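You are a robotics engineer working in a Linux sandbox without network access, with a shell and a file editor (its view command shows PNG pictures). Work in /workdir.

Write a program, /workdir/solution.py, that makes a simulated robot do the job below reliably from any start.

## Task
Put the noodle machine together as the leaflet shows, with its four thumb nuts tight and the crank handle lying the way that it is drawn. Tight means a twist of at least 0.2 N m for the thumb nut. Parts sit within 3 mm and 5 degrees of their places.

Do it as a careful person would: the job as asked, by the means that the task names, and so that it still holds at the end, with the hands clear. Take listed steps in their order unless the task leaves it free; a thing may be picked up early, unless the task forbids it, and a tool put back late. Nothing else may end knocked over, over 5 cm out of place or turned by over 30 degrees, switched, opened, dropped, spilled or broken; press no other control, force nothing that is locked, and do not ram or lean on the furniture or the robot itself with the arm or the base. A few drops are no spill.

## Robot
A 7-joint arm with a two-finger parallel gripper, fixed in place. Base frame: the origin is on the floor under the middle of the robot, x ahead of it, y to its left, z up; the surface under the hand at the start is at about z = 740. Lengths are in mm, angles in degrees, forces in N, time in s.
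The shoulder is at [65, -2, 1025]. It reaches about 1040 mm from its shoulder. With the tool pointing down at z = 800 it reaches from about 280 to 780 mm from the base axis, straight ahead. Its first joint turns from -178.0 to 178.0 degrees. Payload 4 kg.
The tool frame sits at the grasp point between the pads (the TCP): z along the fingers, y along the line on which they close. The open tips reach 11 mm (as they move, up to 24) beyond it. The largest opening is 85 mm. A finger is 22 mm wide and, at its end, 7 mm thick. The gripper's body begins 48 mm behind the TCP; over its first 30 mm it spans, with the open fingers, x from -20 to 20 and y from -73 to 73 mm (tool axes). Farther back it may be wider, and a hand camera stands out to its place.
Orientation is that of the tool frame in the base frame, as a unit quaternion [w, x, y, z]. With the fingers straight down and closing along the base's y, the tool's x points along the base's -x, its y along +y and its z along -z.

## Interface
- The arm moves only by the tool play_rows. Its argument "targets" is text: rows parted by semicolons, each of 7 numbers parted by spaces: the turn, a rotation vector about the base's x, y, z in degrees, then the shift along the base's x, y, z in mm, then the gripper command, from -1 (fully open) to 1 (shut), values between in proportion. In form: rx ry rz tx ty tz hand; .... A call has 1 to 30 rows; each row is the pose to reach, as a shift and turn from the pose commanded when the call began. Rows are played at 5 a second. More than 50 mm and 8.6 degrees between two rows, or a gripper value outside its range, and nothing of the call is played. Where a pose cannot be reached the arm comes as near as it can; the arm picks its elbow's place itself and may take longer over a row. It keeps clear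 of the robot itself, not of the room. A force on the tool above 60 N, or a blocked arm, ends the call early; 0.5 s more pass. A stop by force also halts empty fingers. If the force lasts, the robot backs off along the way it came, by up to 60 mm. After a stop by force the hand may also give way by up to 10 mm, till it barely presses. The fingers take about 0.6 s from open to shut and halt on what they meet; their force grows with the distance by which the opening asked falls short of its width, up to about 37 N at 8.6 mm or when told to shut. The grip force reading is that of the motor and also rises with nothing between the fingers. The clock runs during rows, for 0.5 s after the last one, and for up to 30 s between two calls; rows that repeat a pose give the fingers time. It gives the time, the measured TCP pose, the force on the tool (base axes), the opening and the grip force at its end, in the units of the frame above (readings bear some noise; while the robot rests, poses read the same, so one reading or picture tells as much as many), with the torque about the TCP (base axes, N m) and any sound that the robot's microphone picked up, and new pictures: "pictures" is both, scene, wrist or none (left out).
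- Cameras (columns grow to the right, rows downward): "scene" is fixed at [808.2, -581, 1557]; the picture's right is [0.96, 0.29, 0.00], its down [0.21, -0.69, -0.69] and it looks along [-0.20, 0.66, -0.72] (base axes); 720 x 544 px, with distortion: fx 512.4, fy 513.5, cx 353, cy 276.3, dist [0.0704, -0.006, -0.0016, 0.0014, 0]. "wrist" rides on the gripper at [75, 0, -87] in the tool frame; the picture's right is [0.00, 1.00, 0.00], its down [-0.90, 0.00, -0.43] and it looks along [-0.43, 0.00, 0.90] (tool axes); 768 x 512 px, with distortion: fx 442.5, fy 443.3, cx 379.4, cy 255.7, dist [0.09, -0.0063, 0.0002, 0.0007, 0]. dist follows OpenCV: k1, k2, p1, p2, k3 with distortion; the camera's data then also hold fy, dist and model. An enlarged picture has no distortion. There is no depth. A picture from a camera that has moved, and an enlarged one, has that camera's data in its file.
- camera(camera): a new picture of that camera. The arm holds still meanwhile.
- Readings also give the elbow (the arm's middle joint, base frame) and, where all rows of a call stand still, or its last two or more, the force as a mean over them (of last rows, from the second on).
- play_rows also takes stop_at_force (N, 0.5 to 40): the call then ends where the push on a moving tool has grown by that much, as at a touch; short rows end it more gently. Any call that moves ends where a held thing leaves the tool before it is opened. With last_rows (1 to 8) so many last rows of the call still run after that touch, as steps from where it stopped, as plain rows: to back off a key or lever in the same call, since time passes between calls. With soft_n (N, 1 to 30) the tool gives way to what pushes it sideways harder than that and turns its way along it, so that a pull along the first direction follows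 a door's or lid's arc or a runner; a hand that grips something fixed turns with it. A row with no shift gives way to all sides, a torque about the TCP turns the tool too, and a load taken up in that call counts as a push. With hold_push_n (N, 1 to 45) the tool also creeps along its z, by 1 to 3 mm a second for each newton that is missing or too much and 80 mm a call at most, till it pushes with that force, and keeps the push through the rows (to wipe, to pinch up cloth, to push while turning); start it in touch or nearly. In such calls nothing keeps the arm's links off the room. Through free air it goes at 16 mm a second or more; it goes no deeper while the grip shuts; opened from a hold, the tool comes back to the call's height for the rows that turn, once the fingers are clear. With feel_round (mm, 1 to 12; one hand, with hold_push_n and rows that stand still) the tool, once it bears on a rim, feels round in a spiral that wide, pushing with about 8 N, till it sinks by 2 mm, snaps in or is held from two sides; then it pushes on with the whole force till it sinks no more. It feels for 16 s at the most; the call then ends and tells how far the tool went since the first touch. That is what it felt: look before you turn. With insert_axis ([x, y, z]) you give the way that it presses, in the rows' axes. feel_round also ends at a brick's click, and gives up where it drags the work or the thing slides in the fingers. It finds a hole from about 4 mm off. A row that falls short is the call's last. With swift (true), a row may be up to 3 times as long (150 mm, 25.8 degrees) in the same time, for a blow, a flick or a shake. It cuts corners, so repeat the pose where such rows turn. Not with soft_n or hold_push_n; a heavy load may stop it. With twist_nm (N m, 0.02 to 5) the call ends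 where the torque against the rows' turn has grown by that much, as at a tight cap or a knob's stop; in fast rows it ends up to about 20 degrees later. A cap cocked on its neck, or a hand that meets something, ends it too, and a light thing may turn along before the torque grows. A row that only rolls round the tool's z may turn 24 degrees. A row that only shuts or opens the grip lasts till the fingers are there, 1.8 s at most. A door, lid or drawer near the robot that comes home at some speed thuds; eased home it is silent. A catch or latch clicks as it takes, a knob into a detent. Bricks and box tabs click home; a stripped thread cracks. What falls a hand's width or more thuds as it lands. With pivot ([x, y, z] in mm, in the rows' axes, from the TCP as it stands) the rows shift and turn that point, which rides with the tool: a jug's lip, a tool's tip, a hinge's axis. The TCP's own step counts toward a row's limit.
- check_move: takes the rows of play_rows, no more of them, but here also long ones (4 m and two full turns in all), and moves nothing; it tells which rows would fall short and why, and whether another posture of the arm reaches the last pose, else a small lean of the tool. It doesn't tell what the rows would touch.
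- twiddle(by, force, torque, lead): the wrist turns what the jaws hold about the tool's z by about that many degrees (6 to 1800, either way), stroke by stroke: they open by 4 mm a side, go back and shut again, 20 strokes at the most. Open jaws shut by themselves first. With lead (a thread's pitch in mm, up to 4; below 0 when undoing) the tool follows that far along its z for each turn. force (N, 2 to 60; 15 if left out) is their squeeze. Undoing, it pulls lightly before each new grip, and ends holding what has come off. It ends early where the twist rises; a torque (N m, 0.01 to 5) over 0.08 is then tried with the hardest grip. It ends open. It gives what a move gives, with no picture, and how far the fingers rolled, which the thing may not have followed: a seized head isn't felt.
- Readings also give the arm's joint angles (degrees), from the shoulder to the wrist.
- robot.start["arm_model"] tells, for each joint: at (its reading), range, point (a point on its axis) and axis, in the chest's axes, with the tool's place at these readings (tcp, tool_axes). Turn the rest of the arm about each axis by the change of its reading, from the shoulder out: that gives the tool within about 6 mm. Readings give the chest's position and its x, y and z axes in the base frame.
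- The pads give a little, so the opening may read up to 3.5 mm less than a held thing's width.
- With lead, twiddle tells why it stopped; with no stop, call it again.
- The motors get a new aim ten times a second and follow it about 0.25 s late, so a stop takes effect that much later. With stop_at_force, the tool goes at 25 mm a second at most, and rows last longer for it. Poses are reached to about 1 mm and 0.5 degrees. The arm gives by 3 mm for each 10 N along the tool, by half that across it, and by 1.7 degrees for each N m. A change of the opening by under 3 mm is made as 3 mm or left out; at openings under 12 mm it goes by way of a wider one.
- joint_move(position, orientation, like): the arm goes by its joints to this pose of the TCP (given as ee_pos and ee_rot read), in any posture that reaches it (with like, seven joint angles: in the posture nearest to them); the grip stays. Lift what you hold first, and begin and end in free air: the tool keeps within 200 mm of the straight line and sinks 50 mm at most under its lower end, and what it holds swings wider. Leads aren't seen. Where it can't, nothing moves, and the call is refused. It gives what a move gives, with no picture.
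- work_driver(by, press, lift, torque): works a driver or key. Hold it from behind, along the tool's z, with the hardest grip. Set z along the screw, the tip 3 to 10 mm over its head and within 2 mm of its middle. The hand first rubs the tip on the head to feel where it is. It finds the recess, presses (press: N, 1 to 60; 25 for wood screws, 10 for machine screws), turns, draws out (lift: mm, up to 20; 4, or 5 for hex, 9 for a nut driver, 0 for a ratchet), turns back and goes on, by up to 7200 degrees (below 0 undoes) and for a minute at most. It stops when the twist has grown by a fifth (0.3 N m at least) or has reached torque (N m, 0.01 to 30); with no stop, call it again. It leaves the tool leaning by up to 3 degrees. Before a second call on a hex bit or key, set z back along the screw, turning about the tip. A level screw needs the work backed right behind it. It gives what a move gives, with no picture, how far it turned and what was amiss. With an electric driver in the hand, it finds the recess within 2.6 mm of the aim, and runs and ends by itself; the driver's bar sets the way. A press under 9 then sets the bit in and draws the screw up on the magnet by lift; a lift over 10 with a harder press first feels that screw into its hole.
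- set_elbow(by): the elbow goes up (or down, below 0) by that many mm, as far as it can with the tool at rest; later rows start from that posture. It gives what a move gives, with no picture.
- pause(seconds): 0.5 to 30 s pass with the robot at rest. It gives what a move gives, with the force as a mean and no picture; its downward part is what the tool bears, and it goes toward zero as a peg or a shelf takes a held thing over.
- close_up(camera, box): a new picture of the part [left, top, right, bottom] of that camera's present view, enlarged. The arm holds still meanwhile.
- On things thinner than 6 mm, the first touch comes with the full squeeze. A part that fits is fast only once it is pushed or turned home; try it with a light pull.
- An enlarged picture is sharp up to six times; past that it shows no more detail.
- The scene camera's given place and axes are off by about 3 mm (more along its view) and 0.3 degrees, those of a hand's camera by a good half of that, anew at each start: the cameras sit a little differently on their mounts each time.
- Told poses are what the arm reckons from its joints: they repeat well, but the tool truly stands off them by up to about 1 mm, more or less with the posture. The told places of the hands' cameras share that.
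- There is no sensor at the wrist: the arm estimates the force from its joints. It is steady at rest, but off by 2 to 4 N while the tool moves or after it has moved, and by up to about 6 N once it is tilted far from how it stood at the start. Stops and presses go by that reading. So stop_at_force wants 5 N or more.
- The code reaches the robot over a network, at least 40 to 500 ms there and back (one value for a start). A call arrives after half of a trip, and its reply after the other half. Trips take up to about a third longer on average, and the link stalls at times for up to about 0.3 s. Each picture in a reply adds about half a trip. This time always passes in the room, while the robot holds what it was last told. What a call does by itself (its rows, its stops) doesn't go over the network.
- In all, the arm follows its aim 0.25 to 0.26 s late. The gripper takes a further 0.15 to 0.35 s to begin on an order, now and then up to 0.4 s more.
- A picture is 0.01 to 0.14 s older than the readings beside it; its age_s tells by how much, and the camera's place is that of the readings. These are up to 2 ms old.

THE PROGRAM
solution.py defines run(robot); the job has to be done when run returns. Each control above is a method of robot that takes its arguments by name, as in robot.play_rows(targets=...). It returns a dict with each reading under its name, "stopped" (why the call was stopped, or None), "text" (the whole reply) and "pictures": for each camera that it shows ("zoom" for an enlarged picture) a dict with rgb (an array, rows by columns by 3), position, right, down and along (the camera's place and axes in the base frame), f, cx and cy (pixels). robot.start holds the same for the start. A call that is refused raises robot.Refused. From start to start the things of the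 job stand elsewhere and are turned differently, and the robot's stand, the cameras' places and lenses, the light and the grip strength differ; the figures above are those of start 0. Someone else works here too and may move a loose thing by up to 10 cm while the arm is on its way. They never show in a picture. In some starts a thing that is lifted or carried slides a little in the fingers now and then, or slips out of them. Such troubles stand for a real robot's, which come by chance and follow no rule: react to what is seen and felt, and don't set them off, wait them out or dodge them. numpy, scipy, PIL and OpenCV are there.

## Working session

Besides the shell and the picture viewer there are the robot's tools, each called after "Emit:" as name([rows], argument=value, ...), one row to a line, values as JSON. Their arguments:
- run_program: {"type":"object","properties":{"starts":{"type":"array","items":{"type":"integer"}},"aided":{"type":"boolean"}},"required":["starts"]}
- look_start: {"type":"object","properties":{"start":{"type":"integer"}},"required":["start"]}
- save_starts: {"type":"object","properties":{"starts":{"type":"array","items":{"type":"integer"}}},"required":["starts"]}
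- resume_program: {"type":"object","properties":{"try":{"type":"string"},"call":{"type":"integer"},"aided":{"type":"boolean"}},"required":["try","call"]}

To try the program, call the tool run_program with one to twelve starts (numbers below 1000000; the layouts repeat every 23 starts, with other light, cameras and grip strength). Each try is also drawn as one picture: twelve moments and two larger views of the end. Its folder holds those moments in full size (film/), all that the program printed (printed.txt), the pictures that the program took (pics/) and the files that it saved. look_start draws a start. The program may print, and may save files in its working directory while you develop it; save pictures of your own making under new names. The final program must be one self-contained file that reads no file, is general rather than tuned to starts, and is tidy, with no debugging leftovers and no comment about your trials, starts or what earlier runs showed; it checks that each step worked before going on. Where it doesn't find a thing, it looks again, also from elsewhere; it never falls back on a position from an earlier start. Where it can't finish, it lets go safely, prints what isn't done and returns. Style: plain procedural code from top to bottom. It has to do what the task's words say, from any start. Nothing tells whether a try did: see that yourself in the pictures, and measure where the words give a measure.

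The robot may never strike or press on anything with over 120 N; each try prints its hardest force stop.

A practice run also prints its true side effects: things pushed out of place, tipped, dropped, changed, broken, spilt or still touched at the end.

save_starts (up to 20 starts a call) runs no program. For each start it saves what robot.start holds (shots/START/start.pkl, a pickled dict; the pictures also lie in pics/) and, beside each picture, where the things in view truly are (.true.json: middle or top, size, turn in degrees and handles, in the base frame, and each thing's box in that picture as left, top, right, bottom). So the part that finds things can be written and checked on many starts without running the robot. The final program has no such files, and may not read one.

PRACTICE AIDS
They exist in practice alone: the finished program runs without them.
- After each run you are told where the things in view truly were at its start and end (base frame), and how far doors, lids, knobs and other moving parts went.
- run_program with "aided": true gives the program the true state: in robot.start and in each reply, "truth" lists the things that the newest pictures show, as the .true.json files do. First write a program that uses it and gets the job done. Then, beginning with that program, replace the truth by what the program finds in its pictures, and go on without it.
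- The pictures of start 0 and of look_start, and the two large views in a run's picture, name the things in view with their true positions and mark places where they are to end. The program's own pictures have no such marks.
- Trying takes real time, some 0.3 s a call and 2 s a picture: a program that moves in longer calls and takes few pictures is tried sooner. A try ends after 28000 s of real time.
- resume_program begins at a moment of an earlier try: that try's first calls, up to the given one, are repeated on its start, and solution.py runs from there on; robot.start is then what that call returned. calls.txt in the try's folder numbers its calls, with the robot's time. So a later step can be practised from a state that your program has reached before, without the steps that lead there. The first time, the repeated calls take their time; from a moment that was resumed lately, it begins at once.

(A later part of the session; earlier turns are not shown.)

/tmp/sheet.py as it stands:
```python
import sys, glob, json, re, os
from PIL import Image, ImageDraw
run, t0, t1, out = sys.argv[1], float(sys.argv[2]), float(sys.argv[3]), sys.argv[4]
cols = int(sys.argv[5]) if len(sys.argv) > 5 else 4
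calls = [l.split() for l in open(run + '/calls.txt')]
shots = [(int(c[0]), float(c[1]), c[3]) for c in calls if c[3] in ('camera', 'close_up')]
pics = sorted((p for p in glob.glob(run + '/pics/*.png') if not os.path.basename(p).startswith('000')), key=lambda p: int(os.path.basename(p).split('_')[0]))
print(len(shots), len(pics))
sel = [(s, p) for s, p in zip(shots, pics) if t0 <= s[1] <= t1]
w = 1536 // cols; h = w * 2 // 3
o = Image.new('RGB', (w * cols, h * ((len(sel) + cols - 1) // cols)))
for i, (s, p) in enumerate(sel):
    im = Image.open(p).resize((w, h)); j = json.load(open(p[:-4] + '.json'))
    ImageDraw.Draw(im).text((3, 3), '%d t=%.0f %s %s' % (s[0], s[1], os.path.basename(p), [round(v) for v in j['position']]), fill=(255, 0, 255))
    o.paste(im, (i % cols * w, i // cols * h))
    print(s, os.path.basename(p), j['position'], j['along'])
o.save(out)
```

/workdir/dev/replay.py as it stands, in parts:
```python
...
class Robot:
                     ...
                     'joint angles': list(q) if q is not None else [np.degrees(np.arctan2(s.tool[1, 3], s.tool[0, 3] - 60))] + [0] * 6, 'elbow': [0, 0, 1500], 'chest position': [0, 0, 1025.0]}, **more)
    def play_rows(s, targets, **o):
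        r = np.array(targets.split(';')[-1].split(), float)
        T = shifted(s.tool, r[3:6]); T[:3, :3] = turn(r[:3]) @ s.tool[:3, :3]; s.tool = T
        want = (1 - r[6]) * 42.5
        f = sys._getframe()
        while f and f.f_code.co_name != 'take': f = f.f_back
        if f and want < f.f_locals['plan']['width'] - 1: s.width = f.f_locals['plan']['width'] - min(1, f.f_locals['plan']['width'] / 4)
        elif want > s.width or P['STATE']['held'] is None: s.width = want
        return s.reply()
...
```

View /tmp/s.png

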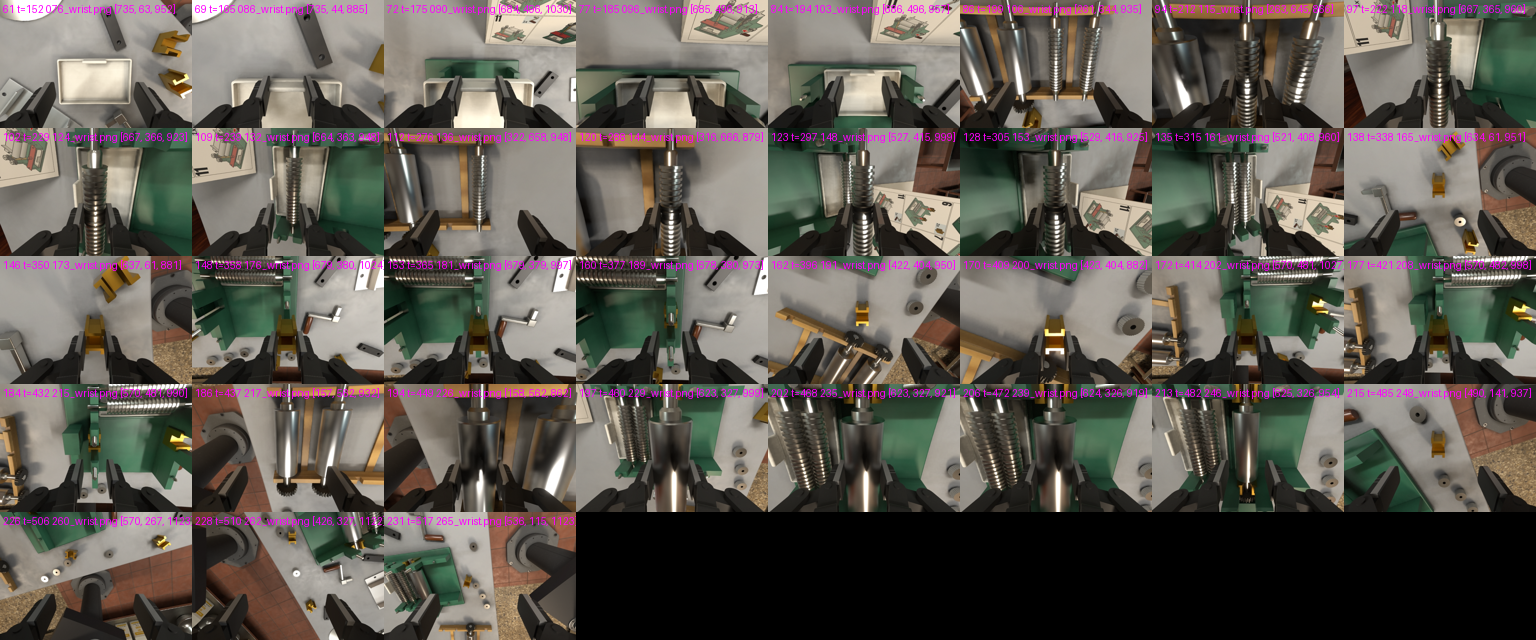

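```bash
cd /workdir && python3 /tmp/sheet.py runs/030_start131 500 700 /tmp/s.png 5 | cut -c1-120 | head -70; awk '$2>500 && $2<700' runs/030_start131/calls.txt | sed 's/play_rows/p/; s/camera/CAM/; s/ s / /' | tr '\n' ';'
```

```text
132 132
(226, 505.6, 'camera') 260_wrist.png [569.9, 267.3, 1123.3] [-0.3807, -0.1993, -0.903]
(228, 509.6, 'camera') 262_wrist.png [425.7, 327.0, 1122.0] [0.1322, -0.4152, -0.9]
(231, 516.6, 'camera') 265_wrist.png [535.6, 114.6, 1123.0] [-0.2565, 0.3418, -0.9042]
(233, 525.3, 'camera') 268_wrist.png [636.3, 132.6, 936.9] [-0.1269, -0.4152, -0.9008]
(241, 537.3, 'camera') 276_wrist.png [638.4, 132.8, 867.5] [-0.136, -0.4084, -0.9026]
(245, 553.3, 'camera') 281_wrist.png [745.8, 140.3, 881.7] [-0.4277, -0.0714, -0.9011]
(251, 562.8, 'camera') 287_wrist.png [735.6, 74.2, 1123.2] [-0.4291, -0.0486, -0.902]
(253, 566.8, 'camera') 289_wrist.png [621.6, 182.7, 1122.6] [-0.0285, -0.4284, -0.9032]
(256, 573.5, 'camera') 292_wrist.png [648.6, -56.6, 1123.6] [-0.1228, 0.4149, -0.9015]
(258, 581.5, 'camera') 294_wrist.png [729.9, 137.6, 937.8] [-0.4231, -0.0758, -0.9029]
(266, 594.8, 'camera') 303_wrist.png [730.7, 138.0, 867.2] [-0.4248, -0.0796, -0.9018]
(268, 600.7, 'camera') 305_wrist.png [678.3, 378.7, 1010.8] [-0.2959, -0.3154, -0.9017]
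(273, 607.2, 'camera') 310_wrist.png [678.6, 377.4, 983.3] [-0.2989, -0.3127, -0.9016]
(280, 618.2, 'camera') 318_wrist.png [677.6, 378.4, 996.3] [-0.2966, -0.3116, -0.9027]
(282, 622.8, 'camera') 320_wrist.png [436.3, 339.7, 947.0] [0.1022, -0.2865, -0.9526]
(290, 635.4, 'camera') 328_wrist.png [433.6, 348.9, 877.8] [0.098, -0.2823, -0.9543]
(292, 641.0, 'camera') 330_wrist.png [559.5, 470.0, 1022.9] [-0.2067, -0.2174, -0.9539]
(297, 647.3, 'camera') 335_wrist.png [560.1, 471.5, 993.6] [-0.2155, -0.2172, -0.952]
(304, 658.2, 'camera') 343_wrist.png [560.1, 470.5, 1006.7] [-0.2152, -0.2174, -0.9521]
(306, 663.0, 'camera') 345_wrist.png [213.1, 603.2, 932.2] [0.2555, -0.3415, -0.9045]
(314, 674.8, 'camera') 353_wrist.png [213.1, 602.6, 863.0] [0.2555, -0.3407, -0.9048]
(317, 684.3, 'camera') 357_wrist.png [624.8, 326.6, 1001.5] [-0.3177, 0.2961, -0.9008]
(322, 691.2, 'camera') 362_wrist.png [623.7, 326.7, 959.5] [-0.3097, 0.2959, -0.9036]
224 500.5 p;225 505.3 p;226 505.6 CAM;227 509.2 p;228 509.6 CAM;229 514.6 p;230 516.2 p;231 516.6 CAM;232 525.0 p;233 525.3 CAM;234 527.7 p;235 529.3 p;236 532.3 p;237 533.3 p;238 534.3 p;239 535.4 p;240 537.0 p;241 537.3 CAM;242 543.5 p;243 549.7 p;244 553.0 p;245 553.3 CAM;246 554.7 p;247 556.3 p;248 557.9 p;249 559.9 p;250 562.5 p;251 562.8 CAM;252 566.5 p;253 566.8 CAM;254 571.8 p;255 573.2 p;256 573.5 CAM;257 581.2 p;258 581.5 CAM;259 584.3 p;260 586.0 p;261 589.0 p;262 590.0 p;263 591.0 p;264 592.1 p;265 594.4 p;266 594.8 CAM;267 600.4 p;268 600.7 CAM;269 603.8 p;270 604.8 p;271 605.8 p;272 606.8 p;273 607.2 CAM;274 608.6 p;275 609.6 p;276 610.6 p;277 613.9 p;278 615.9 p;279 617.9 p;280 618.2 CAM;281 622.5 p;282 622.8 CAM;283 625.8 p;284 627.4 p;285 630.5 p;286 631.5 p;287 632.5 p;288 633.5 p;289 635.1 p;290 635.4 CAM;291 640.7 p;292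 641.0 CAM;293 643.9 p;294 644.9 p;295 645.9 p;296 646.9 p;297 647.3 CAM;298 648.8 p;299 649.8 p;300 650.8 p;301 654.0 p;302 656.1 p;303 657.9 p;304 658.2 CAM;305 662.7 p;306 663.0 CAM;307 665.1 p;308 666.7 p;309 669.8 p;310 670.8 p;311 671.8 p;312 672.8 p;313 674.5 p;314 674.8 CAM;315 682.2 p;316 684.0 p;317 684.3 CAM;318 687.9 p;319 688.9 p;320 689.9 p;321 690.9 p;322 691.2 CAM;323 692.8 p;324 693.8 p;325 694.9 p;326 697.3 p;327 699.3 p;
```

View /tmp/s.png

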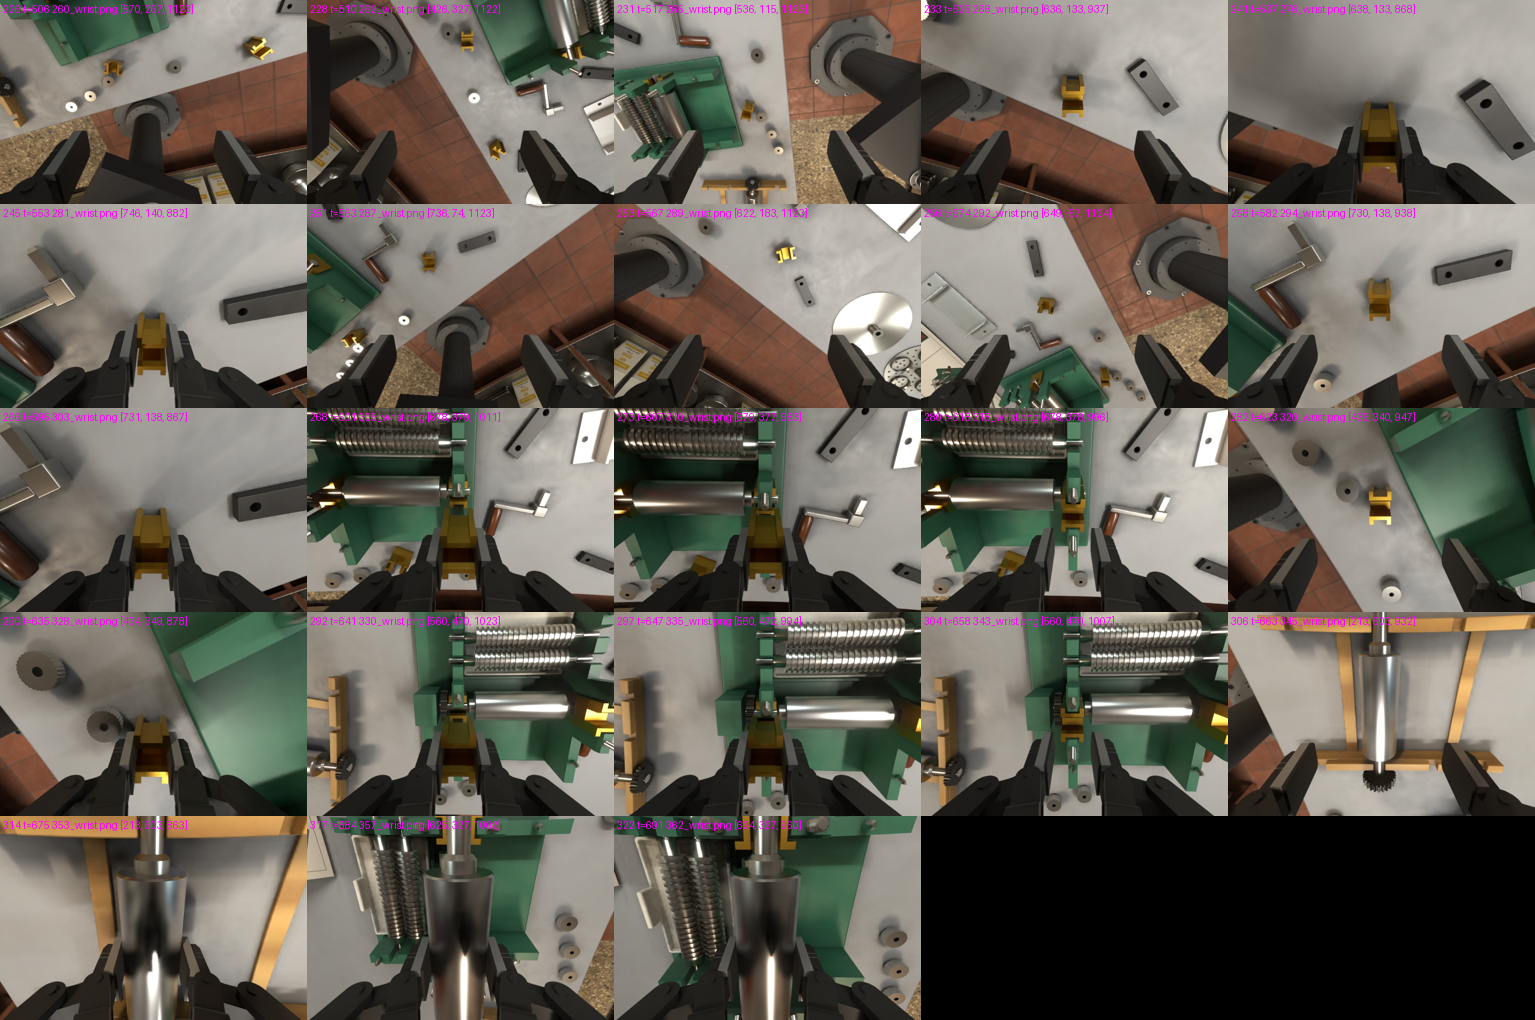

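```bash
cd /workdir && export OMP_NUM_THREADS=1 OPENBLAS_NUM_THREADS=1 && python3 dev/final.py && wc solution.py && diff /tmp/final_030.py solution.py
```

```text
undefined set()
2100 lines; longest 120 ; over 130: 0 ; over 120: 0
  2099  13520 102385 solution.py
194c194,195
<         local = apply(inverse(T), points)
---
>         offsets = points - apply(T, shape['middle'])
>         local = apply(inverse(T), points[np.einsum('ij,ij->i', offsets, offsets) < (shape['radius'] + least) ** 2])
848a850,851
> # How much lower a part may hang once it has slid in the fingers.
> SAG = 14.0
1062a1066,1069
> def thinned(items, most):
>     return items[::1 + (len(items) - 1) // most] if items else items
> 
> 
1087,1088c1094,1095
<         spots.append([(shifted(T, places[i]), costs[i])
<                       for i in np.argsort(costs)[:400:2] if gap[i] >= 8 and support[i] > 0.75])
---
>         order = [i for i in np.argsort(costs) if gap[i] >= 8 and support[i] > 0.75]
>         spots.append([(shifted(T, places[i]), costs[i]) for i in thinned(order[:400], 200)])
1109c1116
<         rated = [r for r in sorted(rated, key=lambda r: r[0])[:45:3] if r[0] < limit]
---
>         rated = thinned([r for r in sorted(rated, key=lambda r: r[0])[:45] if r[0] < limit], 15)
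1134a1142,1151
> def plan_removal(thing, point, distance):
>     """A move that takes a loose part to a free spot at least so far from the point."""
>     spots = []
>     for rest, S in itertools.product(RESTS[thing['name']], HALF_TURNS):
>         for same_heading in free_spots(thing, rest @ S):
>             spots += [(T, cost, [0, 0, 20])
>                       for T, cost in same_heading if np.linalg.norm(T[:3, 3] - point) > distance][:30:10]
>     return plan_move(thing, spots, True, 26.0)
> 
> 
1136,1144c1153,1164
<     """A move that takes a loose part away from beside one of the things."""
<     for thing, other in itertools.product(things, THINGS):
<         if other is not thing and other['name'] in PARTS and other['on'] is None and not other['lost']:
<             if clearance(apply(thing['T'], skin_of(thing['shape'])), [(other['shape'], other['T'])]) < 25:
<                 spots = [(T, cost, [0, 0, 20]) for rest in RESTS[other['name']] for S in HALF_TURNS
<                          for same_heading in free_spots(other, rest @ S) for T, cost in same_heading[:30:10]]
<                 plan = plan_move(other, spots, True, 26.0)
<                 if plan:
<                     return other, plan
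---
>     """Which loose part to take from beside one of the things, or from farther round one that only lacks a free spot."""
>     loose = [other for other in THINGS if other['name'] in PARTS and other['on'] is None and not other['lost']]
>     for thing in things:
>         reach = 200 if plan_move(thing, [(thing['T'], 0, [0, 0, 20])], True, 26.0) else 25
>         points, shape = apply(thing['T'], skin_of(thing['shape'])), thing['shape']
>         gaps = [(clearance(points, [(other['shape'], other['T'])], reach), other)
>                 for other in loose if other is not thing]
>         for gap, other in sorted(gaps, key=lambda pair: pair[0]):
>             distance = reach + shape['radius'] + other['shape']['radius']
>             plan = gap < reach and plan_removal(other, apply(thing['T'], shape['middle']), distance)
>             if plan:
>                 return other, plan
1212c1232,1233
<     ground = np.maximum(relief(obstacles(), grid, TABLE), np.where(inside_work_area(grid) < -45, TABLE + 60, 0))
---
>     ground = relief(obstacles(), grid, TABLE)
>     ground = np.maximum(ground + SAG * (ground > TABLE), np.where(inside_work_area(grid) < -45, TABLE + 60, 0))
1259,1260c1280,1281
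<     """Make sure that the fingers still have what they took."""
<     thing = STATE['held']
---
>     """Make sure that the fingers still have what they took, and that it has not tipped over between them."""
>     thing, tool = STATE['held'], STATE['tool']
1262,1263c1283,1287
<         thing.update(T=STATE['tool'] @ STATE['in hand'], lost=True)
<         STATE['held'] = None
---
>         thing['T'] = tool @ STATE['in hand']
>         if grip_command(STATE['width'] - 4) < STATE['grip']:
>             STATE.update({'hold': STATE['width'], 'in hand': inverse(tool) @ shifted(thing['T'], [0, 0, -SAG])})
>             raise Trouble('the %s has tipped over in the fingers' % thing['name'])
>         thing['lost'], STATE['held'] = True, None
1306,1307c1330,1333
<     """Bring the load gently to a place straight above the goal."""
<     drive(low_route(goal), 16.0)
---
>     """Bring the load gently to a place straight above the goal, in stretches after each of which it is checked."""
>     path = low_route(goal)
>     for stretch in np.array_split(path, 1 + len(path) // 12):
>         drive(stretch, 16.0)
```

```bash
cd /workdir && export OMP_NUM_THREADS=1 OPENBLAS_NUM_THREADS=1 && (timeout 560 python3 dev/mock.py 14 0 > /tmp/mock14.txt 2>&1 &  timeout 560 python3 dev/mock.py 9 0 > /tmp/mock9.txt 2>&1; wait); tail -n 25 /tmp/mock14.txt; echo ------; tail -n 25 /tmp/mock9.txt; cat dev/mock.py | head -40
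```

```text
The noodle machine is put together.
mock 14 placed 18 of 18 114s
------
   mock: contact ['smooth roller'] guarded [568. 251. 846.]
The noodle machine is put together.
mock 9 placed 18 of 18 110s
# crude offline stand-in for the robot: only to exercise the program's branches
# usage: python3 dev/mock.py LAYOUT [first_step] [event ...]   events: move:N:dx:dy:dyaw (at Nth approach), drop:N:rest, slide:N:dz:pitch, frame:N:dx:dy
import sys, os, pickle, runpy, time, glob, numpy as np, cv2
exec(open('/workdir/dev/tools.py').read())
layout, first, events = int(sys.argv[1]), int(sys.argv[2]), [e.split(':') for e in sys.argv[3:]]
os.makedirs('/tmp/mock%d' % layout, exist_ok=True); os.chdir('/tmp/mock%d' % layout); open('log.txt', 'w')
P = {}; exec(compile(open('/workdir/solution.py').read(), 'solution.py', 'exec'), P)
globals().update({k: P[k] for k in 'pose inverse apply nudge shifted SHAPES hand_shape clearance skin_of WRIST_CAMERA joints_for ConvexHull Rotation turn heading tip_length step_of STEPS box'.split()})
rng = np.random.default_rng(layout)
W = [{'name': n, 'T': T.copy()} for n, T in pickle.load(open('/workdir/dev/worlds.pkl', 'rb'))[layout]]
F = [t for t in W if t['name'] == 'frame'][0]
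while sum(t['name'] == 'thumb nut' for t in W) < 4:
    T = pose(*F['T'][:3, 3], -45) @ pose(rng.uniform(-300, 420), rng.uniform(-260, 0))
    if clearance(apply(T, skin_of(SHAPES['thumb nut'])), [(SHAPES[t['name']], t['T']) for t in W], 40) >= 25 and 340 < np.hypot(T[0, 3] - 60, T[1, 3]) < 760: W.append({'name': 'thumb nut', 'T': T})
FACES = {}
def faces(key, shape):
    if key not in FACES:
        FACES[key] = []
        for s in shape['solids']:
            h = ConvexHull(s); FACES[key].append((s[h.simplices], h.equations[:, :3]))
    return FACES[key]
COL = {'frame': (40, 110, 80), 'bearing block': (170, 130, 40), 'finger guard': (190, 50, 40), 'catcher': (235, 235, 230), 'clamp bar': (50, 50, 55), 'cradle': (190, 150, 90), 'leaflet': (230, 225, 210), 'hand': (30, 30, 30)}
class Refused(Exception): pass
class Robot:
    Refused = Refused
    def __init__(s):
        s.tool, s.width, s.held, s.t, s.picks, s.turns, s.near = pose(248, 387, 1051, 180) @ pose(roll=180), 85.0, None, 0.0, 0, 0, 0
        s.start = s.reply(); s.start['pictures'] = {'scene': loadpic(glob.glob('/workdir/shots/%d/pics/*scene.png' % layout)[0])}
    def reply(s, stopped=None, **more):
        x, y, z, w = Rotation.from_matrix(s.tool[:3, :3]).as_quat(); q = joints_for(s.tool) if 'shoulder' in P['STATE'] else None
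        s.t += 1
        return dict({'time': s.t, 'ee_pos': list(s.tool[:3, 3]), 'ee_rot': [w, x, y, z], 'grip_width': s.width, 'gripper_force': 0, 'force': [0, 0, 0], 'wrist_torque': [0, 0, 0], 'stopped': stopped, 'text': '',
                     'joint angles': list(q) if q is not None else [0] * 7, 'elbow': [0, 0, 1500], 'chest position': [0, 0, 1025.0]}, **more)
    def others(s): return [(SHAPES[t['name']], t['T']) for t in W if t is not s.held]
    def release(s, rest=None):
        t, s.held = s.held, None; sh = SHAPES[t['name']]
        for n, p in STEPS:
            d = (inverse(F['T'] @ pose(*p)) @ t['T'])[:3, 3]
            if n == t['name'] and np.hypot(*d[:2]) < 3 and -3 < d[2] < 17 and rest is None:
                t['T'][:3, 3] = (F['T'] @ pose(*p))[:3, 3]; t['in'] = True; return
```

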